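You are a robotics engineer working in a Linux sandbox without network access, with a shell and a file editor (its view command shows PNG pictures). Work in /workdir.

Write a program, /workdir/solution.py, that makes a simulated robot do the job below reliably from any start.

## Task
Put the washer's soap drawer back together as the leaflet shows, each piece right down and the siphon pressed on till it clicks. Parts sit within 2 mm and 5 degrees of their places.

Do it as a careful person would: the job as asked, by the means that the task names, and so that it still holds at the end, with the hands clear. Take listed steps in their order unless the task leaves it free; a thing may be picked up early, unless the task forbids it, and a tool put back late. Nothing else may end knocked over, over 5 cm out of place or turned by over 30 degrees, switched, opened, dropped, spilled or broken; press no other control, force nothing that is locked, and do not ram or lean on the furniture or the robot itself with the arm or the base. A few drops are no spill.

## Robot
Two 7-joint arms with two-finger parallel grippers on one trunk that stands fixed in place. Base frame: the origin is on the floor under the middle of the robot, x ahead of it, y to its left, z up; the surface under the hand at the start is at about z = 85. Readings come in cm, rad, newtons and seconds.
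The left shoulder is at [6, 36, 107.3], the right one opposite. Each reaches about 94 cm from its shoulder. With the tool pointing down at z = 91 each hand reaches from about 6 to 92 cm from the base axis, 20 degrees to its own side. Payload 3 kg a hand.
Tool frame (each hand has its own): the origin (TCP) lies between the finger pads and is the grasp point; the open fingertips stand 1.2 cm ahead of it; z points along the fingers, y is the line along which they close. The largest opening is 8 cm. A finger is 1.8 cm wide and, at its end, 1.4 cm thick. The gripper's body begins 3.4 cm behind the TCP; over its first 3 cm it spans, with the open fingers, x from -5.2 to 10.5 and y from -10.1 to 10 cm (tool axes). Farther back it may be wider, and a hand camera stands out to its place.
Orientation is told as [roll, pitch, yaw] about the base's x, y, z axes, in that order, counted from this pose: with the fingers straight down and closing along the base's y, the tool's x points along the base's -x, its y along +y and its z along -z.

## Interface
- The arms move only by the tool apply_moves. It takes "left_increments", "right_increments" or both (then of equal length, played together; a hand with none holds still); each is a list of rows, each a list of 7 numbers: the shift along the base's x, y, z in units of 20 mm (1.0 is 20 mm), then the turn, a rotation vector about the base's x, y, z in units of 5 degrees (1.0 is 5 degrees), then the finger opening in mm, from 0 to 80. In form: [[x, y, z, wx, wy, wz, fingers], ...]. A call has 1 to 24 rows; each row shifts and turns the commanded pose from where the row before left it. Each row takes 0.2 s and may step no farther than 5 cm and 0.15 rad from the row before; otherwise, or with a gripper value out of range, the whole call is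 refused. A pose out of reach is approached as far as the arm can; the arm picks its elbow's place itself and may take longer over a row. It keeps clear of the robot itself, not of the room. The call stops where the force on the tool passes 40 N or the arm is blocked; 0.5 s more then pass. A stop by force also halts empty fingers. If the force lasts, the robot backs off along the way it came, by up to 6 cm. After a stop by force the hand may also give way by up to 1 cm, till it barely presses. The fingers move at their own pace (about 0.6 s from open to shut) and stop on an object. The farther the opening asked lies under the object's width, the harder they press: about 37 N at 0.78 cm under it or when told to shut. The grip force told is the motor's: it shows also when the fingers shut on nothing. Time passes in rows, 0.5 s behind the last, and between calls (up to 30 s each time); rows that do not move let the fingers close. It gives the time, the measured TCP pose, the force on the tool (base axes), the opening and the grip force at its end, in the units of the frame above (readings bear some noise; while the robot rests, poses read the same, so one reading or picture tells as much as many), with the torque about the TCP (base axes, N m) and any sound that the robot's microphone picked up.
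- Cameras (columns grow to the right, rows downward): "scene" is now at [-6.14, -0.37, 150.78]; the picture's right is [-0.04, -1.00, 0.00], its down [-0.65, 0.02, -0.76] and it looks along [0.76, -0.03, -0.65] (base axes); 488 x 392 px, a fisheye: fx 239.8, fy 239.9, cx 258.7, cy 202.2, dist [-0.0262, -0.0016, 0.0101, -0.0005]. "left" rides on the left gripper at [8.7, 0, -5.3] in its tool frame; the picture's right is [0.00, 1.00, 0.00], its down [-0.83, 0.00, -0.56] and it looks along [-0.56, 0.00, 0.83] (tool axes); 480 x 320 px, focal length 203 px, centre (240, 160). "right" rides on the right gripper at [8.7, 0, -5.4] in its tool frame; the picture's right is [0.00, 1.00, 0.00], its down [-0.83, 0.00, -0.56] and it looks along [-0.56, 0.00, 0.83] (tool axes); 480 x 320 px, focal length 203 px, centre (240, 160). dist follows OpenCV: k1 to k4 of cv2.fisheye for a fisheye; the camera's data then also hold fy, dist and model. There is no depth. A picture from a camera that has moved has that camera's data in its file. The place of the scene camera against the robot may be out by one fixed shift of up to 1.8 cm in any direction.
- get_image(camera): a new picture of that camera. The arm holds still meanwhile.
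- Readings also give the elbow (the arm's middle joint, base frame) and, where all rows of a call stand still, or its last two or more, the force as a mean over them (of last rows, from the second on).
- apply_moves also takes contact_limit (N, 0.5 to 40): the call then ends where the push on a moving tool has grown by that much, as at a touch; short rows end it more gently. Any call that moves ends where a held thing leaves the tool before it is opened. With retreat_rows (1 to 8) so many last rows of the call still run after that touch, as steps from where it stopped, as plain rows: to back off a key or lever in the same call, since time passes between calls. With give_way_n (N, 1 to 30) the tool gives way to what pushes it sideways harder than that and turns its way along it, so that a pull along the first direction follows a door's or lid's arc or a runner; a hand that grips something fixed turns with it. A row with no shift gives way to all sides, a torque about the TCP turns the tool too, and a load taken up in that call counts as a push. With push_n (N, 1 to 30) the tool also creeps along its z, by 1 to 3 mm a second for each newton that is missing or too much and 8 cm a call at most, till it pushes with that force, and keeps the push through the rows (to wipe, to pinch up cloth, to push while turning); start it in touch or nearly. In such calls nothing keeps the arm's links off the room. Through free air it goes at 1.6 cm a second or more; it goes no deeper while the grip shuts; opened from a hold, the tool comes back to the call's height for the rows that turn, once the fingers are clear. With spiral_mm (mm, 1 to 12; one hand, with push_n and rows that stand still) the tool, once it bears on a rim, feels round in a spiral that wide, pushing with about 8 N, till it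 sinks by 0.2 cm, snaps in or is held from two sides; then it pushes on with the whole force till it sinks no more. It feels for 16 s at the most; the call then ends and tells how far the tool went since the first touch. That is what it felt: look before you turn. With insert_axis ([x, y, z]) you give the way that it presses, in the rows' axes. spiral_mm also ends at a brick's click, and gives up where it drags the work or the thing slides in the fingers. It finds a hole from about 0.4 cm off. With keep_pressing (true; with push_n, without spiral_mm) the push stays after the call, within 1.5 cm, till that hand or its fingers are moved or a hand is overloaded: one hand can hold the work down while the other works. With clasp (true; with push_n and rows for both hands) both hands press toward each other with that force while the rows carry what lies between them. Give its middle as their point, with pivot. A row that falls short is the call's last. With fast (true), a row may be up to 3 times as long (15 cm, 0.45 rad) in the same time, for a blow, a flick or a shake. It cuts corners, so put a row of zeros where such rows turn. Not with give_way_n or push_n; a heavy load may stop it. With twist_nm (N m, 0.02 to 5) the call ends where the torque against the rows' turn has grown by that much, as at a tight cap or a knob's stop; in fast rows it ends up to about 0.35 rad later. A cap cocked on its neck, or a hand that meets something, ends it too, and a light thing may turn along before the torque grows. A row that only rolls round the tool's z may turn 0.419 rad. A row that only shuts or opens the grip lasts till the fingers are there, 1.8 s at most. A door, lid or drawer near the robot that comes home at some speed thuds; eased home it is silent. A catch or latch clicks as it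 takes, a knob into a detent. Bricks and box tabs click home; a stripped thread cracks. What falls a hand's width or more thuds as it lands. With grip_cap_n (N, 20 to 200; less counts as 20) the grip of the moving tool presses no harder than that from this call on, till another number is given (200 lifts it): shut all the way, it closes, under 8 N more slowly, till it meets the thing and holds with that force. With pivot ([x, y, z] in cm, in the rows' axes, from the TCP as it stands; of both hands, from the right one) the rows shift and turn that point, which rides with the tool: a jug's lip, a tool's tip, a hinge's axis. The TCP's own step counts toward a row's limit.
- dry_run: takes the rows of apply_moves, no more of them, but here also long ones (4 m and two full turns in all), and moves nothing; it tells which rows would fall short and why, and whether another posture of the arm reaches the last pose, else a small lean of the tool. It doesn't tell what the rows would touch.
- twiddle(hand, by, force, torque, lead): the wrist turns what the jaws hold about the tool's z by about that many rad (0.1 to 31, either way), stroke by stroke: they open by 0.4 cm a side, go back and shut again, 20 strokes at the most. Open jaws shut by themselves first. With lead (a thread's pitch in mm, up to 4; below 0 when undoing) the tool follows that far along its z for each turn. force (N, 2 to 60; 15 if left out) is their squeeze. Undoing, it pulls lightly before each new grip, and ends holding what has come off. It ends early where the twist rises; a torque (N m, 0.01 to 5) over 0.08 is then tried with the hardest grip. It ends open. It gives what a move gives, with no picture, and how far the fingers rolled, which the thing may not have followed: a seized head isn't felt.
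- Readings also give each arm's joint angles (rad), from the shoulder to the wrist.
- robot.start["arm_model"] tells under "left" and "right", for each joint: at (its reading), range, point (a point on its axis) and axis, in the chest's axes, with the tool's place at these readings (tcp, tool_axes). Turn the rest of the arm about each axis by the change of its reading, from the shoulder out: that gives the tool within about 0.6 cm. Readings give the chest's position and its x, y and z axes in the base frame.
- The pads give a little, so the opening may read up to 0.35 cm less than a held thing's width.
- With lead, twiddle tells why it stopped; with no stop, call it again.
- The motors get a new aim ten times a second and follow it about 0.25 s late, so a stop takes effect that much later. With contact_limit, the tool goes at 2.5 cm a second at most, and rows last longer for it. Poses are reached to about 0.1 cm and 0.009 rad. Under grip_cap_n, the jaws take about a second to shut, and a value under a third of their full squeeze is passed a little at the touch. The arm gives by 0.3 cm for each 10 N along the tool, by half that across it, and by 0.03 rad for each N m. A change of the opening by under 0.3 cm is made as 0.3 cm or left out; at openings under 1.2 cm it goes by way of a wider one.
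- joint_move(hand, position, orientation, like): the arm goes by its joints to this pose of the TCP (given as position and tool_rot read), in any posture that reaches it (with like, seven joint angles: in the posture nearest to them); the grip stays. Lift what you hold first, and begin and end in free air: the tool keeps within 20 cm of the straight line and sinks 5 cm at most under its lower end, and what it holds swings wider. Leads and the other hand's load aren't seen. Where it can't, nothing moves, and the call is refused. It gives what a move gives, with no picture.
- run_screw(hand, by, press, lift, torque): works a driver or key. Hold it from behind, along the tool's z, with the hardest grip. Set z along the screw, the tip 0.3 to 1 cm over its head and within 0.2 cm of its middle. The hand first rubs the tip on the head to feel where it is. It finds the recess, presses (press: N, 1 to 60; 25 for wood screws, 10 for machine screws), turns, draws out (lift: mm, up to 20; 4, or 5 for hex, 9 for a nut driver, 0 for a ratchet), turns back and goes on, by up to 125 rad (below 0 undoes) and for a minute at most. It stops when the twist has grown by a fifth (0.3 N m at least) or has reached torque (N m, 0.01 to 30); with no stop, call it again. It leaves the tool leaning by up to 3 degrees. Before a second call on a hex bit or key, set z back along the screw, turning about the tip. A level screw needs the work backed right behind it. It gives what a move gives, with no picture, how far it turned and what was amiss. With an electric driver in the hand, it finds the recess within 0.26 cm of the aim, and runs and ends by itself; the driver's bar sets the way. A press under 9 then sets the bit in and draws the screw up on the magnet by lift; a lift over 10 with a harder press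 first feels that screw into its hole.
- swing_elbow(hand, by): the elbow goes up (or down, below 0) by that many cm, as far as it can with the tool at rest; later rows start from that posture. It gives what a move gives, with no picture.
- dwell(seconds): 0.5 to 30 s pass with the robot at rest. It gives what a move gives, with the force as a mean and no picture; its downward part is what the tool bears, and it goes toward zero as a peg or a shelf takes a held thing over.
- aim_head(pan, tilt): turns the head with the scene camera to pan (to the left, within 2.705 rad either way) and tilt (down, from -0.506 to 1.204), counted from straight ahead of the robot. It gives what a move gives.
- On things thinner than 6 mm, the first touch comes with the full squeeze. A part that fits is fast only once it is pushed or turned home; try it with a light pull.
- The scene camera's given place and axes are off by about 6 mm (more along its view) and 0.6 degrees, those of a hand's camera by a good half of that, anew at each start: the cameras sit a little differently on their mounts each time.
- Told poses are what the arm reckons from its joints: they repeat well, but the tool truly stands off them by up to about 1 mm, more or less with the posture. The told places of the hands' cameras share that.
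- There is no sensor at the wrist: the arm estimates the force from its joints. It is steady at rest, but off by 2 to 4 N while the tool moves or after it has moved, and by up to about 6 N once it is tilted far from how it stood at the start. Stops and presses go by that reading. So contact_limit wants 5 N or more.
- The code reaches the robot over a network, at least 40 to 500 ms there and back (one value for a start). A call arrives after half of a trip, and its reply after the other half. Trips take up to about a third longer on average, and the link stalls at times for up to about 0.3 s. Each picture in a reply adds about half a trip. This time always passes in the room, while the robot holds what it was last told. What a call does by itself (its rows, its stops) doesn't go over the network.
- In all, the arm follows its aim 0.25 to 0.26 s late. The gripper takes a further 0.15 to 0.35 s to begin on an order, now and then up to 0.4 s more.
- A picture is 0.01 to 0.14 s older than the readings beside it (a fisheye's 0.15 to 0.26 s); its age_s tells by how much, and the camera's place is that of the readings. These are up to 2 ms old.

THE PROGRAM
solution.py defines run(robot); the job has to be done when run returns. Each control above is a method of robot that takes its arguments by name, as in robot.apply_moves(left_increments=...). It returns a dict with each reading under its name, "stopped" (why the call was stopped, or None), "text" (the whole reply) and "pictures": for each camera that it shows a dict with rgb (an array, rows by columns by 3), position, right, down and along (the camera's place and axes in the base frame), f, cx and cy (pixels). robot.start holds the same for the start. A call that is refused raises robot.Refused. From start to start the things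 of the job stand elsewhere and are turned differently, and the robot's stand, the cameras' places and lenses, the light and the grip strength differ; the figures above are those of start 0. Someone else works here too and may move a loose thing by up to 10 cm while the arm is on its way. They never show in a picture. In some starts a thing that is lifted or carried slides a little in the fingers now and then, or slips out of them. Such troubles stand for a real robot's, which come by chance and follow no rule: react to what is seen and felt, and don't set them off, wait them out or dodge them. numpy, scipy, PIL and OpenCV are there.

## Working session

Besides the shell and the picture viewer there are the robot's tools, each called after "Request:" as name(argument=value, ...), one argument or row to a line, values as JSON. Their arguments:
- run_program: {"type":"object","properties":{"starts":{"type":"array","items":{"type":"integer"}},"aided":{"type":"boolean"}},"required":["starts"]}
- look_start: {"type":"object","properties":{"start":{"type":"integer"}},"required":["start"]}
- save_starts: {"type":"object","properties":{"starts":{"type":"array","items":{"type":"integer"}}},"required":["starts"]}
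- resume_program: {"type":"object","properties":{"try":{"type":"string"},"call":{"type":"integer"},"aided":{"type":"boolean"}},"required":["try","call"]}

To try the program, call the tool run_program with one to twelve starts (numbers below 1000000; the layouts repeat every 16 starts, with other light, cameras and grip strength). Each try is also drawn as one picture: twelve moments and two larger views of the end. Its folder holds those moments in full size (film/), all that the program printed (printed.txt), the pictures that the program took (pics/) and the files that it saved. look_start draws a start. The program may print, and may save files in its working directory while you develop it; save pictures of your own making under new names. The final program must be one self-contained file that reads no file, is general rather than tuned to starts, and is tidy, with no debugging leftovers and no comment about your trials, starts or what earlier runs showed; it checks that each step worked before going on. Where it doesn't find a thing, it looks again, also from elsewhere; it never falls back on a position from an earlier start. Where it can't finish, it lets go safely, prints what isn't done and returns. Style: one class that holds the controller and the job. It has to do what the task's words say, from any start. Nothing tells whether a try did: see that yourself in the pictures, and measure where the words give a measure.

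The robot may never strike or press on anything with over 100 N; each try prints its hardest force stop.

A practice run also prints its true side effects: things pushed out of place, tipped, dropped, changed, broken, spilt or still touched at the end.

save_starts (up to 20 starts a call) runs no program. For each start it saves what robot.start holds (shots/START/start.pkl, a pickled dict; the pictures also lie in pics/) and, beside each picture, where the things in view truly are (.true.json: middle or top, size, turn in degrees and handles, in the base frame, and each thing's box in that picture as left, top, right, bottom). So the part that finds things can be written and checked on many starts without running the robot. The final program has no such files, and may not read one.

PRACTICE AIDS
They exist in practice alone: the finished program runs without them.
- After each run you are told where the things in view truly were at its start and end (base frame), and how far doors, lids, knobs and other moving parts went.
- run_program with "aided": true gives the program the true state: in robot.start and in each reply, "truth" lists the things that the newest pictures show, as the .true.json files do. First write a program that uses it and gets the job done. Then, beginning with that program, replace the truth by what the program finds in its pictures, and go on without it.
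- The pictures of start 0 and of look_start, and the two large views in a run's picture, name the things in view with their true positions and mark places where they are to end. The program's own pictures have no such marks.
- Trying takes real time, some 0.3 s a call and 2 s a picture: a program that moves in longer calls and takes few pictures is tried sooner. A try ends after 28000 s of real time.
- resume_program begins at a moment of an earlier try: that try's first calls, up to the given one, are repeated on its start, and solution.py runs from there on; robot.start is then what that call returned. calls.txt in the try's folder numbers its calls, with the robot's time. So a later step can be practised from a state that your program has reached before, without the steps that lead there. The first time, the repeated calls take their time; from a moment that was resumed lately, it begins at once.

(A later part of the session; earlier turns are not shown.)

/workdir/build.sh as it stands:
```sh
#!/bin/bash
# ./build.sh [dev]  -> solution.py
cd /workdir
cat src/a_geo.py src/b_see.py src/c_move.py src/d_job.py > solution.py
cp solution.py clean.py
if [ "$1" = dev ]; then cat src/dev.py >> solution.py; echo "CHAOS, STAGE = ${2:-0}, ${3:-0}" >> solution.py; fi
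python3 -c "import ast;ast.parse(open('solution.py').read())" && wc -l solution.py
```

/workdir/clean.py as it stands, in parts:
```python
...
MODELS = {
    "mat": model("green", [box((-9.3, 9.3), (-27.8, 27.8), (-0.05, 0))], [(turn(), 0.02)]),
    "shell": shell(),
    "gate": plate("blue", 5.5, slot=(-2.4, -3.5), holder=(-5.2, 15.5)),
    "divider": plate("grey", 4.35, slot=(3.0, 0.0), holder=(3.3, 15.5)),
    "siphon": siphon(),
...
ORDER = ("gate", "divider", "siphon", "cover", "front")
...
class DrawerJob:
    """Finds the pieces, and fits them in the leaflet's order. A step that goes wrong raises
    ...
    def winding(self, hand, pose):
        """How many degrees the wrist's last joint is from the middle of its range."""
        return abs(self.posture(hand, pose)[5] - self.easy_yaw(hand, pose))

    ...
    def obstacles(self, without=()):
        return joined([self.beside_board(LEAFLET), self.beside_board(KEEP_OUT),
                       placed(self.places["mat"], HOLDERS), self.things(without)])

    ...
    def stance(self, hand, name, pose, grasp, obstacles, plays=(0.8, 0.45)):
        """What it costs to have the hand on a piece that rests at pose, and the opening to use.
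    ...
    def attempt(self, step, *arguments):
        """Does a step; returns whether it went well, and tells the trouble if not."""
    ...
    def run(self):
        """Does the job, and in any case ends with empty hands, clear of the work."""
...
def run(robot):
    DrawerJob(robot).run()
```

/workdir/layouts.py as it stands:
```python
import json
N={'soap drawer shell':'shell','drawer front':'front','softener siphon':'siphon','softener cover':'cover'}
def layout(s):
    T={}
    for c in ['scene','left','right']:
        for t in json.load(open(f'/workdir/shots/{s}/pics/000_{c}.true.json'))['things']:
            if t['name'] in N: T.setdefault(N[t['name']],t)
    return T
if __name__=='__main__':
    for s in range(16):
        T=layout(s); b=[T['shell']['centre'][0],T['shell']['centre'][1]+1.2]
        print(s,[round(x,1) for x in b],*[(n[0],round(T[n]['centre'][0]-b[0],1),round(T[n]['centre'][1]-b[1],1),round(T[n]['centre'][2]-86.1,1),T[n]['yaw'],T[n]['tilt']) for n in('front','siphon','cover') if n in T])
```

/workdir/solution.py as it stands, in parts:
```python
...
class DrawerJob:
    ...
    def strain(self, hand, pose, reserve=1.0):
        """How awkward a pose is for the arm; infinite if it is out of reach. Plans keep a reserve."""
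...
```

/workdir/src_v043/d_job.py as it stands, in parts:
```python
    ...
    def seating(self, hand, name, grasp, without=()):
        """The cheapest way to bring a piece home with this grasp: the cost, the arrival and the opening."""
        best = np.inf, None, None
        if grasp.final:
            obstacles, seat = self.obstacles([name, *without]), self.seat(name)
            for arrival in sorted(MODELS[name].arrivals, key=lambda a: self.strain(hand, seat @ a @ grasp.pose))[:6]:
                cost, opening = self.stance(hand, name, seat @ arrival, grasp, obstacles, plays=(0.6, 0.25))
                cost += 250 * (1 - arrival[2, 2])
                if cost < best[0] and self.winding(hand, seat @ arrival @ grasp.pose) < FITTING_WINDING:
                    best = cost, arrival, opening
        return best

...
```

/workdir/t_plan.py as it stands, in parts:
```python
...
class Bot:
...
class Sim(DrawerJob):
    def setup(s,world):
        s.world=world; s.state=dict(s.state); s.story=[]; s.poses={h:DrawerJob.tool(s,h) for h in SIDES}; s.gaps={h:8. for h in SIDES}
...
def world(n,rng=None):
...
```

```bash
cd /workdir && cat t_plan.py; sed -n 1345,1690p solution.py
```

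```text
"""planner-only simulation on true/random layouts: python3 t_plan.py [first last] ; no robot, no vision"""
import sys,pickle,time,numpy as np,io,contextlib
from clean import *
import clean
from layouts import layout
np.set_printoptions(precision=1,suppress=True,linewidth=200)
def settle(name,x,y,yaw,mat,rest=0):
    th=MODELS[name]; r=th.rests[rest][0]
    best=None
    G=placed(mat,GROUND)
    pts=np.vstack([th.corners,th.points])
    for tx,ty in product(range(-20,21,4) if name!='siphon' else range(-20,21,4),(0,)):
        p=shift(x,y,0)@turn(y=tx)@turn(z=yaw)@shift(*-carry(r,th.middle))@r
        q=carry(p,pts); l=carry(inverse(mat),q)
        g=np.where((abs(l[:,0])<9.5)&(abs(l[:,1])<28),0,-1.1)+mat[2,3]
        dz=(g-q[:,2]).max()
        if best is None or dz<best[0]-1e-3 or (abs(dz-best[0])<1e-3 and abs(tx)<best[2]): best=(dz,shift(z=dz)@p,abs(tx))
    return best[1]
class Bot:
    Refused=ZeroDivisionError
    def __init__(s,n): s.start=pickle.load(open(f'shots/{n}/start.pkl','rb'))
class Sim(DrawerJob):
    def setup(s,world):
        s.world=world; s.state=dict(s.state); s.story=[]; s.poses={h:DrawerJob.tool(s,h) for h in SIDES}; s.gaps={h:8. for h in SIDES}
    def tool(s,h): return s.poses[h] if hasattr(s,'poses') else DrawerJob.tool(s,h)
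    def gap(s,h): return s.gaps[h]
    def survey(s,d):
        for n,p in s.world.items(): s.note(n,p)
        for h,side in SIDES.items(): s.poses[h]=s.aim[h]=shift(40,38*side,112)@DOWN
    def play(s,h,poses,**o):
        s.poses[h]=s.aim[h]=poses[-1]; s.state['text']=''
        if s.opening[h]>0: s.gaps[h]=s.opening[h]
        s.check_hold()
        if s.held: s.world[s.held.name]=s.places[s.held.name]
    def feel(s,h,goal,step=.4,limit=8):
        if limit==10: goal=shift(z=.6)@goal
        if limit==6: goal=shift(z=1.)@goal
        s.play(h,[goal]); return False
    def press(s,h): s.clicked=True; return True
    def shut_on(s,h,n,g): s.gaps[h]=(g.becomes or g).width; return super().shut_on(h,n,g)
    def in_reach(s,h,p): return True
    def take_view(s,c): return Record(told=s.tool(c)@s.lens[c])
    def best_fit(s,n,poses,*a,**k): return poses[0],1.
    def missed(s,*a): return False
    def follow_board(s,*a): pass
    def measure_hold(s,*a,**k): pass
    def inspect(s,n): s.done.append(n); s.reserve=1.0; s.failed.clear()
    def lower(s,h,home,slack): s.move(h,home); return True
    def search(s,n): s.note(n,s.world[n])
    def pick(s,w): s.story.append(f'{w.name[:3]}-{w.hand[0]}({w.grasp.width:.1f},{w.cost:.1f})'); super().pick(w)
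    def slide(s,w):
        s.story.append(f'SLIDE-{w.name[:3]}-{w.hand[0]}({w.slide[:2]},{"top" if w.touch.pressed else "side"},{w.touch.width:.0f})'); super().slide(w); s.world[w.name]=shift(*w.slide)@s.world[w.name]
    def hand_over(s,*a): s.story.append('HO'); super().hand_over(*a)
    def lay_aside(s,*a): s.story.append('ASIDE'); super().lay_aside(*a)
    def insert(s,seat,op): s.story.append(f'in{s.seating(s.held.hand,s.held.name,s.held.grasp)[0]:.1f}'+(f't{np.degrees(np.arccos(seat[2,2])):.0f}' if seat[2,2]<.9999 else '')); super().insert(seat,op)
def world(n,rng=None):
    T=layout(n%16); b=np.array(T['shell']['centre'][:2])+[0,1.2]; mat=shift(*b,86.1)
    W={'mat':mat,'shell':mat@shift(y=-1.2),'gate':mat@MODELS['gate'].holder,'divider':mat@MODELS['divider'].holder}
    box={'front':((-11,6),(12,28)),'siphon':((-10,17),(-30,-9)),'cover':((-10,12),(-30,-15))}
    r=rng or np.random.default_rng(n)
    for k in('front','cover','siphon'):
        for _ in range(500):
            xy=T[k]['centre'][:2] if rng is None else b+[r.uniform(*q) for q in box[k]]
            yaw=T[k]['yaw']+90 if rng is None and k!='siphon' else r.uniform(0,360)
            p=settle(k,*xy,yaw,mat)
            oth=joined([placed(W[o],MODELS[o].boxes) for o in W if o!='mat']+[placed(mat,q) for q in(LEAFLET,HOLDERS,KEEP_OUT)])
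            if (rng is None and k!='siphon') or clearance(placed(p,MODELS[k].boxes),oth)>(.3 if rng is None else .8): break
        W[k]=p
    return W
def trial(n,W):
    j=Sim(Bot(n%16)); j.setup(W); t=time.time(); out=io.StringIO()
    desc=' '.join(f"{k[0]}{carry(inverse(W['mat'])@W[k],MODELS[k].middle)[:2]}{heading(W[k][:3,2 if k=='siphon' else 0]):.0f}" for k in('front','siphon','cover'))
    with contextlib.redirect_stdout(out): j.run()
    lines=list(dict.fromkeys(out.getvalue().strip().split('\n')))
    return j,desc,lines,time.time()-t
if __name__=='__main__':
    quiet=len(sys.argv)>3
    for n in (range(int(sys.argv[1]),int(sys.argv[2])) if sys.argv[1]!='-' else map(int,sys.argv[2].split(','))):
        W=world(n,np.random.default_rng(n) if n>=16 else None)
        j,desc,lines,t=trial(n,W)
        if not quiet or len(lines)>1: print(n,W['mat'][:2,3],desc if len(lines)>1 else '',f'{t:.0f}s',' '.join(x for x in j.story if not x.startswith(('in','gat','div')))[:200],'|',' '.join(lines[:-1]).replace('Setback: ','')[:60], 'OK' if len(j.done)==5 else 'FAIL',flush=True)
        def way(numbers, pressed):
            touch = self.touch(points, slide, pressed, *numbers)
            start = hand_boxes(touch.pose, touch.width)
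            swept = joined(placed(shift(*share * slide + rise * Z), start)
                           for share, rise in product((0, 0.33, 0.67, 1), (0, touch.rise)))
            room = clearance(swept, obstacles)
            lacks = [0.3 - room, -clearance(swept, ground), 0.17 - touch.bite,
                     0 if pressed else 0.3 - clearance(start, own)]
            if max(lacks) > 0:
                return Record(cost=UNFIT + 10 + np.maximum(lacks, 0).sum())
            strain, hand = min((self.stance(hand, None, shift(*slide), touch, obstacles, plays=(0,))[0]
                                + self.strain(hand, shift(z=touch.rise) @ touch.pose), hand) for hand in SIDES)
            return Record(cost=min(cost + strain + touch.cost + 2 * ramp(room, 1.5, 0.3), UNFIT + 20),
                          name=name, hand=hand, touch=touch, slide=slide)

        bounds = (-200, 200), (-45, 45), (-15, 0), (NEARLY_SHUT, WIDE_OPEN), (-1, 1), (0, 1)
        for pressed in (False, True) if rolls or np.ptp(points[:, 2]) < 0.6 else (False,):
            found = differential_evolution(lambda numbers: way(numbers, pressed).cost, bounds, seed=0, tol=0,
                                           strategy="randtobest1bin", popsize=12, maxiter=25, polish=False)
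            if found.fun < UNFIT:
                return way(found.x, pressed)
        return None

    def sliding(self, name):
        """A way to slide a piece to where it can be taken, or else has more room; or None. It may
        brush along things, which turn it into line."""
        pose, boxes, obstacles, slides = self.places[name], MODELS[name].boxes, self.obstacles([name]), []
        barriers = joined([obstacles, placed(shift(z=-0.5), self.ground())])
        start = clearance(placed(pose, boxes), obstacles)
        for angle, length in product(range(0, 360, 30), (3, 5.5)):
            slide, across = carry(turn(z=angle), [length * X, Y])
            for yaw, aside in product(sorted(range(-48, 49, 12), key=abs), (0, -0.5, 0.5)):
                lined_up = shift(*aside * across) @ turn_about(self.middle(name), z=yaw) @ pose
                on_the_way = [placed(shift(*step) @ lined_up, boxes) for step in (*spread(0 * slide, slide)[0], slide)]
                if clearance(joined(on_the_way), barriers) > min(start - 0.1, 0.1):
                    gain = min(clearance(on_the_way[-1], obstacles), 8) - start - 0.2 * slide[0]
                    gain += 8 * bool(self.takings(name, shift(*slide) @ lined_up))
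                    cost = abs(yaw) / 12 + abs(aside) + FAILURE_COST * self.failed[(name, *slide)] - gain
                    slides += [(slide, cost)] * int(gain > 0)
                    break
        ways = (self.pushing(name, *entry) for entry in sorted(slides, key=lambda entry: entry[1]))
        return min(islice(filter(None, ways), 3), key=lambda way: way.cost, default=None)

    def resting_places(self, hand, name, grasp):
        """Where the held piece can be laid on the free table, each with the opening to let it go."""
        thing, mat, pose = MODELS[name], self.places["mat"], DOWN @ inverse(grasp.pose)
        rest = max((rest for rest, _ in thing.rests), key=lambda rest: rest[2, :3] @ pose[2, :3])
        settled = twist([0, 0, 0, *Rotation.align_vectors([Z], [pose[:3, :3] @ rest[2, :3]])[0].as_rotvec()]) @ pose
        obstacles, places = self.obstacles([name]), []
        for lying, y, yaw in product((settled, pose), (22, 8, -8), sorted(range(-180, 180, 30), key=abs)):
            foot = [*carry(lying, thing.middle)[:2], carry(lying, thing.corners)[:, 2].min()]
            place = mat @ shift(-20, y * SIDES[hand], -BOARD_HEIGHT) @ turn(z=yaw) @ shift(*np.negative(foot)) @ lying
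            if clearance(placed(place, thing.boxes), obstacles) > 4 and (lying is settled or not places):
                cost, opening = self.stance(hand, name, shift(z=0.3) @ place, grasp, obstacles)
                if cost < np.inf:
                    places.append((place, opening))
        return places

    # ------------------------------------------------------------------------ handling

    def shut_on(self, hand, name, grasp):
        """Shuts the fingers; returns the hold if their gap shows that they have the piece as intended.

        The jaws centre the piece, but leave it as it lay between them."""
        off = inverse(self.places[name] @ grasp.pose) @ self.tool(hand)
        room_to_swing, grasp = shift(z=0.4 * bool(grasp.becomes)), grasp.becomes or grasp
        made = grasp.pose @ twist((off[0, 3], 0, off[2, 3], 0, rotation_vector(off)[1], 0))
        self.set_fingers(hand, 0.0)
        self.play(hand, [room_to_swing @ self.aim[hand]] * 3)
        if not -min(0.45, 0.6 * grasp.width) < self.gap(hand) - grasp.width < min(0.3, 0.4 * grasp.width):
            return None
        return Record(name=name, hand=hand, grasp=Record(**{**vars(grasp), "pose": made}), mishaps=0)

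    def check_scene(self, name, view):
        """Finds a piece exactly, from over it, and makes sure that nothing near it has been moved."""
        pose, agreement = self.best_fit(name, [self.places[name]], [view], (0.2, 0.2, 0.04, 0.01, 0.01, 0.03),
                                        reaches=(6, 4, 3, 2))
        moved = [other for other in ORDER if other not in (name, *self.done) and self.doubted.count(other) < 2
                 and np.linalg.norm(self.middle(other) - self.middle(name)) < 22 and self.missed(other, [view])]
        self.doubted += moved
        if agreement < FOUND:
            moved.append(name)
        for piece in moved:
            self.lose(piece)
        if moved:
            raise RuntimeError(f"not where it was: {', '.join(moved)}")
        self.places[name] = pose

    def pick(self, way):
        """Takes a piece up, after a last look from over it."""
        name, hand, grasp = way.name, way.hand, way.grasp
        self.failed.update([hand, (hand, id(grasp))])
        self.park(OTHER[hand])
        self.set_fingers(hand, max(way.opening, LOOKING_GAP))
        self.go(hand, backed_off(self.places[name] @ grasp.pose, HOVER))
        self.check_scene(name, self.take_view(hand))
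        goal = self.places[name] @ grasp.pose
        self.set_fingers(hand, way.opening)
        self.move(hand, backed_off(goal, HOVER - 1))
        if not self.feel(hand, backed_off(goal, 1.5), step=0.5):
            self.feel(hand, backed_off(goal, -0.3 * grasp.on_ground), step=0.3)
        if np.linalg.norm((self.tool(hand) - goal)[:3, 3]) < 0.5:
            if grasp.on_ground:  # fingertips that bear on the table would jam
                self.move(hand, shift(z=0.03) @ self.tool(hand))
            self.held = self.shut_on(hand, name, grasp)
        if not self.held:
            self.set_fingers(hand, way.opening)
            self.move(hand, backed_off(self.aim[hand], HOVER))
            self.lose(name)
            self.misses.append(name)
            raise RuntimeError(f"the fingers missed the {name}")
        self.failed.subtract([hand, (hand, id(grasp))])
        self.misses.clear()
        self.move(hand, shift(z=2.0) @ self.aim[hand], step=1.0)

    def slide(self, way):
        """Pushes or drags a piece a short way over the table. Where it ends has to be seen anew."""
        name, hand, touch, along = way.name, way.hand, way.touch, shift(*way.slide)
        over = shift(z=touch.rise) @ touch.pose
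        self.failed[(name, *way.slide)] += 1
        self.misses.clear()
        self.park(OTHER[hand])
        self.set_fingers(hand, touch.width)
        self.go(hand, along @ shift(z=HOVER) @ touch.pose)
        if not any(self.feel(hand, pose, step=0.5) for pose in (along @ over, over)):
            met = self.feel(hand, shift(z=-0.3 * (touch.on_ground or touch.pressed)) @ touch.pose, step=0.25, limit=6)
            if touch.on_ground:
                self.move(hand, shift(z=0.05) @ self.tool(hand) if met else touch.pose)
            if (self.tool(hand) - touch.pose)[2, 3] < 0.4:
                guard = {"push_n": 7} if touch.pressed else {"contact_limit": 7}
                self.play(hand, self.between(hand, self.aim[hand], along @ self.aim[hand], 0.4), **guard)
        self.places[name], self.reserve = along @ self.places[name], 1.0
        self.lose(name)
        self.move(hand, shift(*-0.2 * unit(way.slide)[:2], touch.rise) @ self.aim[hand], step=1.0)
        self.move(hand, along @ over, step=1.5)
        self.follow_board(hand)

    def draw_back(self):
        """Drags the shell back by a wall, when it has been shoved to where a hand has no room over it."""
        self.failed["shell"] += 1
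        ways = self.takings("shell", self.places["shell"])
        if not ways or self.failed["shell"] > 3:
            raise LookupError("there is no room for a hand over the drawer")
        hand, grip, opening = ways[0].hand, ways[0].grasp.pose, ways[0].opening
        self.failed[hand, id(ways[0].grasp)] += 1
        self.park(OTHER[hand])
        self.set_fingers(hand, opening)
        self.go(hand, backed_off(self.places["shell"] @ grip, HOVER))
        if not self.feel(hand, self.places["shell"] @ grip):
            self.set_fingers(hand, 0.0)
            self.feel(hand, shift(x=-0.6 * self.failed["shell"], z=0.1) @ self.stand @ grip, step=0.3, limit=12)
            self.set_fingers(hand, opening)
        self.move(hand, backed_off(self.aim[hand], HOVER), step=1.0)
        self.follow_board(hand)

    def let_go(self, opening):
        """Opens the fingers round the piece and draws the hand off upward."""
        hand, self.held = self.held.hand, None
        self.set_fingers(hand, opening)
        self.move(hand, backed_off(self.aim[hand], 3.5), step=1.0)

    def lay_aside(self, endings=None):
        """Lays the held piece on the table; given its endings, so that it can be taken home from there."""
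        name, hand, grasp = self.held.name, self.held.hand, self.held.grasp
        self.park(OTHER[hand])
        places = self.resting_places(hand, name, grasp)
        for place, opening in chain((entry for entry in places if endings and self.route(name, entry[0], endings)),
                                    places):
            if self.travel(hand, shift(z=2.0) @ place @ grasp.pose):
                self.feel(hand, shift(z=-1.0) @ place @ grasp.pose, step=0.25, limit=6)
                self.let_go(opening)
                self.lose(name)
                self.reserve = 1.0
                return
        raise RuntimeError(f"there is no place to lay the {name} down")

    def measure_hold(self, views, with_shell):
        """Finds how the piece sits between the fingers, and where the shell is, in the same views.

        If it has slid far, the moves that were planned for it are no longer safe."""
        name, grasp, tool = self.held.name, self.held.grasp, self.tool(self.held.hand)
        frame, rock, swing = tool, *[0.008 if grasp.width < 2 else 0.04] * 2
        if name == "front":  # its rounded rim lets it rock, but only about its length
            frame, rock, swing = axes(tool[:3, 1], unit(np.cross(self.places[name][:3, 0], tool[:3, 1])),
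                                      tool[:3, 3]), 0.1, 0.003
        firm, loose = (0.15, 0.08, 0.15, rock, 0.006, swing), (0.5, 0.08, 0.5, rock, 0.12, swing)
        pose, agreement = self.best_fit(name, [tool @ inverse(grasp.pose)], views, firm, frame)
        slides = product((0, -0.6, 0.6), (0, 0.9), (0, -12, 12, -30, 30)) if agreement < SURE else [(0, 0, 0)]
        slid, better = self.best_fit(name, [tool @ shift(x, 0, z) @ turn(y=lean) @ inverse(grasp.pose)
                                            for x, z, lean in slides], views, loose, frame)
        pose, agreement, play = (slid, better, loose) if better > agreement + 0.06 else (pose, agreement, firm)
        if agreement < FOUND:
            raise RuntimeError(f"the {name} is not to be made out between the fingers")
        self.places[name] = pose
        if with_shell:
            pose, = self.follow_shell(views, [self.guess(name, pose, play, frame)])
        change = inverse(tool) @ pose @ grasp.pose
        self.places[name], grasp.pose = pose, inverse(pose) @ tool
        if np.linalg.norm(change[:3, 3]) > 1.5 or np.linalg.norm(rotation_vector(change)) > np.radians(10):
            raise RuntimeError(f"the {name} has slid in the fingers")

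    def watch(self, name, hand):
        """A picture of a piece at this hand, taken by the other hand from the side."""
        closing = self.tool(hand)[:3, 1]
        points = carry(self.places[name], MODELS[name].points[::5])
        self.set_fingers(OTHER[hand], WIDE_OPEN)
        view = self.look(OTHER[hand], points, (19, 23, 28, 34),
                         lambda direction, distance: 20 * (0.4 + abs(direction @ closing)) / distance, room=2.5)
        return view or self.take_view(OTHER[hand])

    def hand_over(self, second, meeting):
        """Passes the held piece to the other hand, which takes it with the second grasp."""
        name, giver = self.held.name, self.held.hand
        taker = OTHER[giver]
        opening = min(second.width + 1.8, WIDE_OPEN)
        self.failed[taker, id(second)] += 1
        self.park(taker)
        self.go(giver, meeting @ self.held.grasp.pose)
        self.set_fingers(taker, max(opening, LOOKING_GAP))
        self.go(taker, self.places[name] @ second.pose @ shift(z=-HOVER))
        self.measure_hold([self.take_view(taker), self.take_view(giver)], with_shell=False)
        goal = self.places[name] @ second.pose
        if clearance(gripping(goal, second.width), gripping(self.tool(giver), self.held.grasp.width)) < 0.2:
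            self.failed[taker, id(second)] -= 1
            raise RuntimeError(f"the {name} has slid, and the hands would meet")
        self.set_fingers(taker, opening)
        self.move(taker, goal @ shift(z=1 - HOVER))
        blocked = self.feel(taker, goal, step=0.5)
        given, self.held = self.held, None  # the shutting fingers may pluck the piece from the giver
        taken = None if blocked else self.shut_on(taker, name, second)
        leaver, width = (giver, given.grasp.width) if taken else (taker, second.width)
        self.held = taken or given
        self.set_fingers(leaver, min(width + 1.6, WIDE_OPEN))
        self.move(leaver, self.aim[leaver] @ shift(z=-HOVER), step=1.5)
        if not taken:
            raise RuntimeError(f"the {taker} hand missed the {name}")
        self.failed[taker, id(second)] -= 1
        self.park(giver)

    def press(self, hand):
        """Presses the held piece down, a little harder each time, till it clicks or bears the full push."""
        for _ in range(12):
            self.clicked |= self.state[f"{hand}_force"][2] > FULL_PUSH
            if not self.clicked:
                self.feel(hand, shift(z=-0.2) @ self.aim[hand], step=0.1, limit=15)
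        return self.clicked

    def lower(self, hand, home, slack):
        """Lowers the hand to its pose at the seat. Where the piece catches, it taps round about that
        place till the piece goes in. Returns whether it is down."""
        for nudge in NUDGES:
            goal = shift(*self.places["shell"][:3, :2] @ nudge) @ home
            self.move(hand, shift(z=(self.aim[hand] - home)[2, 3]) @ goal, step=1.0)
            met = (self.feel(hand, shift(z=0.9) @ goal, step=0.3)
                   or self.feel(hand, shift(z=-0.6) @ goal, step=0.15, limit=10))
            if (self.tool(hand) - home)[2, 3] < slack:
                return True
            if not met:  # the arm itself is at a stop
                break
            self.move(hand, shift(z=0.6) @ self.aim[hand], step=1.0)
        return False

    def insert(self, arrival, opening):
        """Lines the held piece up over its seat by both cameras, and brings it home."""
        name, hand, thing = self.held.name, self.held.hand, MODELS[self.held.name]

        def over_seat(height):
            return self.seat(name) @ shift(z=height) @ arrival @ self.held.grasp.pose

        self.park(OTHER[hand])
        self.go(hand, over_seat(thing.entry + thing.leeway))
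        for look in range(4):
            side = self.take_view(OTHER[hand]) if look else self.watch(name, hand)
            self.measure_hold([self.take_view(hand), side], with_shell=True)
            change = inverse(self.tool(hand)) @ over_seat(thing.entry + (0.8 if look else 2.0))
            self.move(hand, over_seat(thing.entry + 0.8), step=1.0)
            if np.linalg.norm(change[:3, 3]) < 0.3 and np.linalg.norm(rotation_vector(change)) < 0.04:
                break
        self.park(OTHER[hand])
        if name == "siphon":
            home = self.lower(hand, over_seat(0), slack=0.7) and self.press(hand) or self.clicked
        else:
            home = self.lower(hand, over_seat(0), slack=0.35)
        if not home:
            self.move(hand, over_seat(thing.entry + thing.leeway), step=1.0)
            raise RuntimeError(f"the {name} has not gone home")
        if name == "cover":  # it is drawn toward its fin and its lower edge, so that the far edges fall in
            draw = self.places["shell"][:3, :2] @ (0.2 * unit(arrival[:2, 2]) + (0, 0.15)) + 0.05 * Z
            self.move(hand, shift(*draw) @ self.aim[hand], step=0.1)
        self.places[name] = self.seat(name)
        self.let_go(opening)

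    # ------------------------------------------------------------------------ the job

    def inspect(self, name):
        """Looks the drawer over, to see that this piece and the earlier ones sit in their places."""
        hand = min(SIDES, key=lambda hand: np.linalg.norm(self.tool(hand)[:3, 3] - self.middle("shell")))
        views = (self.look_round(hand, self.middle("shell"), 3, (22, 26))
                 or self.look_round(OTHER[hand], self.middle("shell"), 3, (22, 26, 32)))
        if not views:
            raise RuntimeError("there is no place to look at the drawer from")
        self.follow_shell(views)
        self.done.append(name)
        self.places.update({piece: self.seat(piece) for piece in self.done})
        for piece in [piece for piece in self.done if piece != "siphon"]:  # that one has told by its click
            seat = self.seat(piece)
            agreement = self.best_fit(piece, [seat], views, (0.1, 0.1, 0.1, 0.01, 0.01, 0.01), reaches=(4, 3, 2))[1]
            perches = [seat @ shift(z=0.3) @ turn(x, y) for x, y in ((0, 0), (4, 0), (-4, 0), (0, 7), (0, -7))]
            if piece == name and agreement < SURE + 0.1:
                perches += self.flipped(piece, seat)
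            pose, better = self.best_fit(piece, perches, views, (0.3, 0.3, 0.3, 0.08, 0.08, 0.05), reaches=(6, 4, 3, 2))
            if better > max(agreement + 0.12, FOUND) and self.mismatch(piece, pose, seat) > AMISS:
                self.places[piece] = pose
            elif self.missed(piece, views):
                self.lose(piece)
            else:
                continue
            self.done.remove(piece)
            raise RuntimeError(f"the {piece} does not sit in its place")
        self.reserve = 1.0
        self.failed.clear()

    def carry_on(self, name):
        """Does the next step with the piece in the hand."""
        hand, grasp = self.held.hand, self.held.grasp
        if self.held.name != name or self.held.mishaps >= MISHAPS_PER_HOLD:
            return self.lay_aside()
        cost, arrival, opening = self.seating(hand, name, grasp)
        if cost < np.inf:
            return self.insert(arrival, opening)
        endings = self.endings(name)
        cost, second, meeting = self.handing(hand, name, grasp, endings)
        return self.hand_over(second, meeting) if cost < np.inf else self.lay_aside(endings)

    def advance(self, name):
        """Does the next step on a piece's way home."""
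        for hand in SIDES:
            laden = bool(self.load(hand))
            limit = WOUND_SHOULDER[laden and not self.held.mishaps]
            if abs(self.state[f"{hand}_joint angles"][0]) > limit and self.failed[hand, "untwist", laden] < 2:
                return self.untwist(hand)
        if self.held:
            return self.carry_on(name)
        for piece in ORDER:
            if piece not in self.places:
                return self.search(piece)
```

```bash
cd /workdir && cat > t_half.py <<'E'
"""how often the plates arrive half turned, and what the straight arrival would cost"""
import sys
from t_plan import *
class S2(Sim):
    def insert(s,arr,op):
        h=s.held
        if h.name in('gate','divider'):
            ob,seat=s.obstacles([h.name]),s.seat(h.name)
            c=[s.stance(h.hand,h.name,seat@a,h.grasp,ob,plays=(.6,.25))[0] for a in MODELS[h.name].arrivals]
            s.story.append(f"[{'TURNED' if arr[0,0]<0 else 'straight'} {c[0]:.1f}/{c[1]:.1f} w{s.winding(h.hand,seat@arr@h.grasp.pose):.0f}]")
        DrawerJob.insert(s,arr,op)
    def assemble(s):
        n=0
        while (name:=next((p for p in ORDER[:2] if p not in s.done),None)) and n<40: n+=1; s.attempt(s.advance,name)
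for n in range(int(sys.argv[1]),int(sys.argv[2])):
    W=world(n,np.random.default_rng(n) if n>=16 else None)
    j=S2(Bot(n%16)); j.setup(W)
    with contextlib.redirect_stdout(io.StringIO()): j.run()
    print(n,W['mat'][:2,3],' '.join(j.story)[:230],len(j.done),flush=True)
E
timeout 550 python3 t_half.py 0 16
```

```text
0 [55.5 -4. ] gat-l(0.3,0.0) [straight 0.0/0.0 w89] div-l(0.3,0.0) [straight 0.2/2.0 w83] 2
1 [80.5  6. ] gat-l(0.3,2.9) [straight 0.2/inf w71] div-l(0.3,0.4) [straight 0.6/inf w67] 2
2 [70.5  6. ] gat-l(0.3,0.2) [straight 0.0/0.9 w74] div-l(0.3,0.0) [straight 0.2/inf w70] 2
3 [70.5 -4. ] gat-l(0.3,0.0) [straight 0.1/inf w81] div-l(0.3,0.2) [straight 0.2/inf w76] 2
4 [65.5 -9. ] gat-l(0.3,2.9) [TURNED inf/0.2 w94] div-l(0.3,0.2) [straight 0.2/inf w82] 2
5 [65.5  6. ] gat-l(0.3,0.0) [straight 0.0/0.4 w76] div-l(0.3,0.0) [straight 0.2/2.3 w72] 2
6 [70.5 -4. ] gat-l(0.3,0.0) [straight 0.1/inf w81] div-l(0.3,1.2) [straight 0.2/inf w76] 2
7 [70.5  1. ] gat-l(0.3,0.0) [straight 0.0/1.6 w78] div-l(0.3,0.0) [straight 0.2/inf w73] 2
8 [70.5  6. ] gat-l(0.3,0.1) [TURNED 0.5/0.5 w106] div-l(0.3,0.0) [straight 0.2/inf w70] 2
9 [70.5  1. ] gat-l(0.3,0.0) [straight 0.0/1.6 w78] div-l(0.3,0.0) [straight 0.2/inf w73] 2
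10 [65.5  6. ] gat-l(0.3,0.7) [straight 0.0/0.4 w76] fro-l(1.6,0.0) ASIDE div-l(0.3,0.0) [straight 0.2/2.3 w72] 2
11 [60.5  1. ] gat-l(0.3,3.7) [straight 0.0/0.2 w82] div-l(0.3,0.0) [straight 0.2/2.1 w77] 2
12 [65.5 -4. ] gat-r(0.3,5.9) HO [TURNED inf/0.2 w83] fro-l(1.6,0.0) ASIDE div-l(0.3,0.0) [straight 0.2/inf w78] 2
13 [65.5 -4. ] gat-l(0.3,0.0) [straight 0.0/0.2 w83] div-l(0.3,0.0) [straight 0.2/inf w78] 2
14 [70.5 -4. ] gat-l(0.3,0.0) [straight 0.1/inf w81] div-l(0.3,0.2) [straight 0.2/inf w76] 2
15 [65.5  1. ] fro-l(1.6,0.8) ASIDE gat-l(0.3,0.0) [straight 0.0/0.3 w80] div-l(0.3,0.0) [straight 0.2/2.2 w75] 2
```

```bash
cd /workdir && grep -n "last_seen" src/*.py && cat > p.py <<'E'
import re
p='src/d_job.py'; s=open(p).read()
old='''            obstacles, seat = self.obstacles([name, *without]), self.seat(name)
            for arrival in sorted(MODELS[name].arrivals, key=lambda a: self.strain(hand, seat @ a @ grasp.pose))[:6]:
'''
new='''            obstacles, seat, arrivals = self.obstacles([name, *without]), self.seat(name), MODELS[name].arrivals
            if hasattr(MODELS[name], "holder") and name not in self.last_seen:  # it goes in as it faced in its holder
                arrivals = arrivals[:1]
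            for arrival in sorted(arrivals, key=lambda a: self.strain(hand, seat @ a @ grasp.pose))[:6]:
'''
assert s.count(old)==1; open(p,'w').write(s.replace(old,new))
E
python3 p.py && ./build.sh && (timeout 550 python3 t_half.py 0 16 > /tmp/h1.txt & timeout 550 python3 t_half.py 16 50 > /tmp/h2.txt; wait); cat /tmp/h1.txt; grep -v "gat-l([0-9.,]*) \[straight [^]]*\] div-l([0-9.,]*) \[straight [^]]*\] 2" /tmp/h2.txt; cp good_043.py solution.py
```

```text
src/b_see.py:20:        self.last_seen = {}
src/c_move.py:131:        self.last_seen[name] = carry(self.places.pop(name), MODELS[name].middle)
src/d_job.py:128:        if name in self.last_seen:
src/d_job.py:129:            last = np.r_[min(self.last_seen[name][0], mat[0, 3] + 8), self.last_seen[name][1], mat[2, 3] + 1]
1764 solution.py
0 [55.5 -4. ] gat-l(0.3,0.0) [straight 0.0/0.0 w89] div-l(0.3,0.0) [straight 0.2/2.0 w83] 2
1 [80.5  6. ] gat-l(0.3,2.9) [straight 0.2/inf w71] div-l(0.3,0.4) [straight 0.6/inf w67] 2
2 [70.5  6. ] gat-l(0.3,0.2) [straight 0.0/0.9 w74] div-l(0.3,0.0) [straight 0.2/inf w70] 2
3 [70.5 -4. ] gat-l(0.3,0.0) [straight 0.1/inf w81] div-l(0.3,0.2) [straight 0.2/inf w76] 2
4 [65.5 -9. ] gat-l(0.3,3.2) [straight 0.1/inf w86] div-l(0.3,0.2) [straight 0.2/inf w82] 2
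5 [65.5  6. ] gat-l(0.3,0.0) [straight 0.0/0.4 w76] div-l(0.3,0.0) [straight 0.2/2.3 w72] 2
6 [70.5 -4. ] gat-l(0.3,0.0) [straight 0.1/inf w81] div-l(0.3,1.2) [straight 0.2/inf w76] 2
7 [70.5  1. ] gat-l(0.3,0.0) [straight 0.0/1.6 w78] div-l(0.3,0.0) [straight 0.2/inf w73] 2
8 [70.5  6. ] gat-l(0.3,0.1) [straight 0.5/0.5 w74] div-l(0.3,0.0) [straight 0.2/inf w70] 2
9 [70.5  1. ] gat-l(0.3,0.0) [straight 0.0/1.6 w78] div-l(0.3,0.0) [straight 0.2/inf w73] 2
10 [65.5  6. ] gat-l(0.3,0.7) [straight 0.0/0.4 w76] fro-l(1.6,0.0) ASIDE div-l(0.3,0.0) [straight 0.2/2.3 w72] 2
11 [60.5  1. ] gat-l(0.3,3.7) [straight 0.0/0.2 w82] div-l(0.3,0.0) [straight 0.2/2.1 w77] 2
12 [65.5 -4. ] gat-l(0.3,7.0) HO [straight 0.7/0.2 w110] fro-l(1.6,0.0) ASIDE div-l(0.3,0.0) [straight 0.2/inf w78] 2
13 [65.5 -4. ] gat-l(0.3,0.0) [straight 0.0/0.2 w83] div-l(0.3,0.0) [straight 0.2/inf w78] 2
14 [70.5 -4. ] gat-l(0.3,0.0) [straight 0.1/inf w81] div-l(0.3,0.2) [straight 0.2/inf w76] 2
15 [65.5  1. ] fro-l(1.6,0.8) ASIDE gat-l(0.3,0.0) [straight 0.0/0.3 w80] div-l(0.3,0.0) [straight 0.2/2.2 w75] 2
```

```bash
cd /workdir && wc -l /tmp/h2.txt && awk '{print $NF}' /tmp/h2.txt | sort | uniq -c; grep -c TURNED /tmp/h2.txt; grep -v "\] div-l\|straight" /tmp/h2.txt | head; cut -c1-150 /tmp/h2.txt | head -5
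./build.sh && cp solution.py cand_044.py && awk 'length>120' solution.py | wc -l; python3 -c "print([(n,n%16) for n in (9012,9016,9020,9028,9036,9052)])"
```

```text
34 /tmp/h2.txt
     34 2
0
16 [55.5 -4. ] gat-l(0.3,0.0) [straight 0.0/0.0 w89] div-l(0.3,0.0) [straight 0.2/2.0 w83] 2
17 [80.5  6. ] gat-l(0.3,0.2) [straight 0.2/inf w71] div-l(0.3,0.4) [straight 0.6/inf w67] 2
18 [70.5  6. ] gat-l(0.3,0.0) [straight 0.0/0.4 w74] div-l(0.3,0.6) [straight 0.2/inf w70] 2
19 [70.5 -4. ] gat-l(0.3,0.0) [straight 0.1/inf w81] div-l(0.3,0.2) [straight 0.2/inf w76] 2
20 [65.5 -9. ] gat-l(0.3,0.0) [straight 0.0/inf w86] div-l(0.3,0.2) [straight 0.2/inf w82] 2
1764 solution.py
0
[(9012, 4), (9016, 8), (9020, 12), (9028, 4), (9036, 12), (9052, 12)]
```

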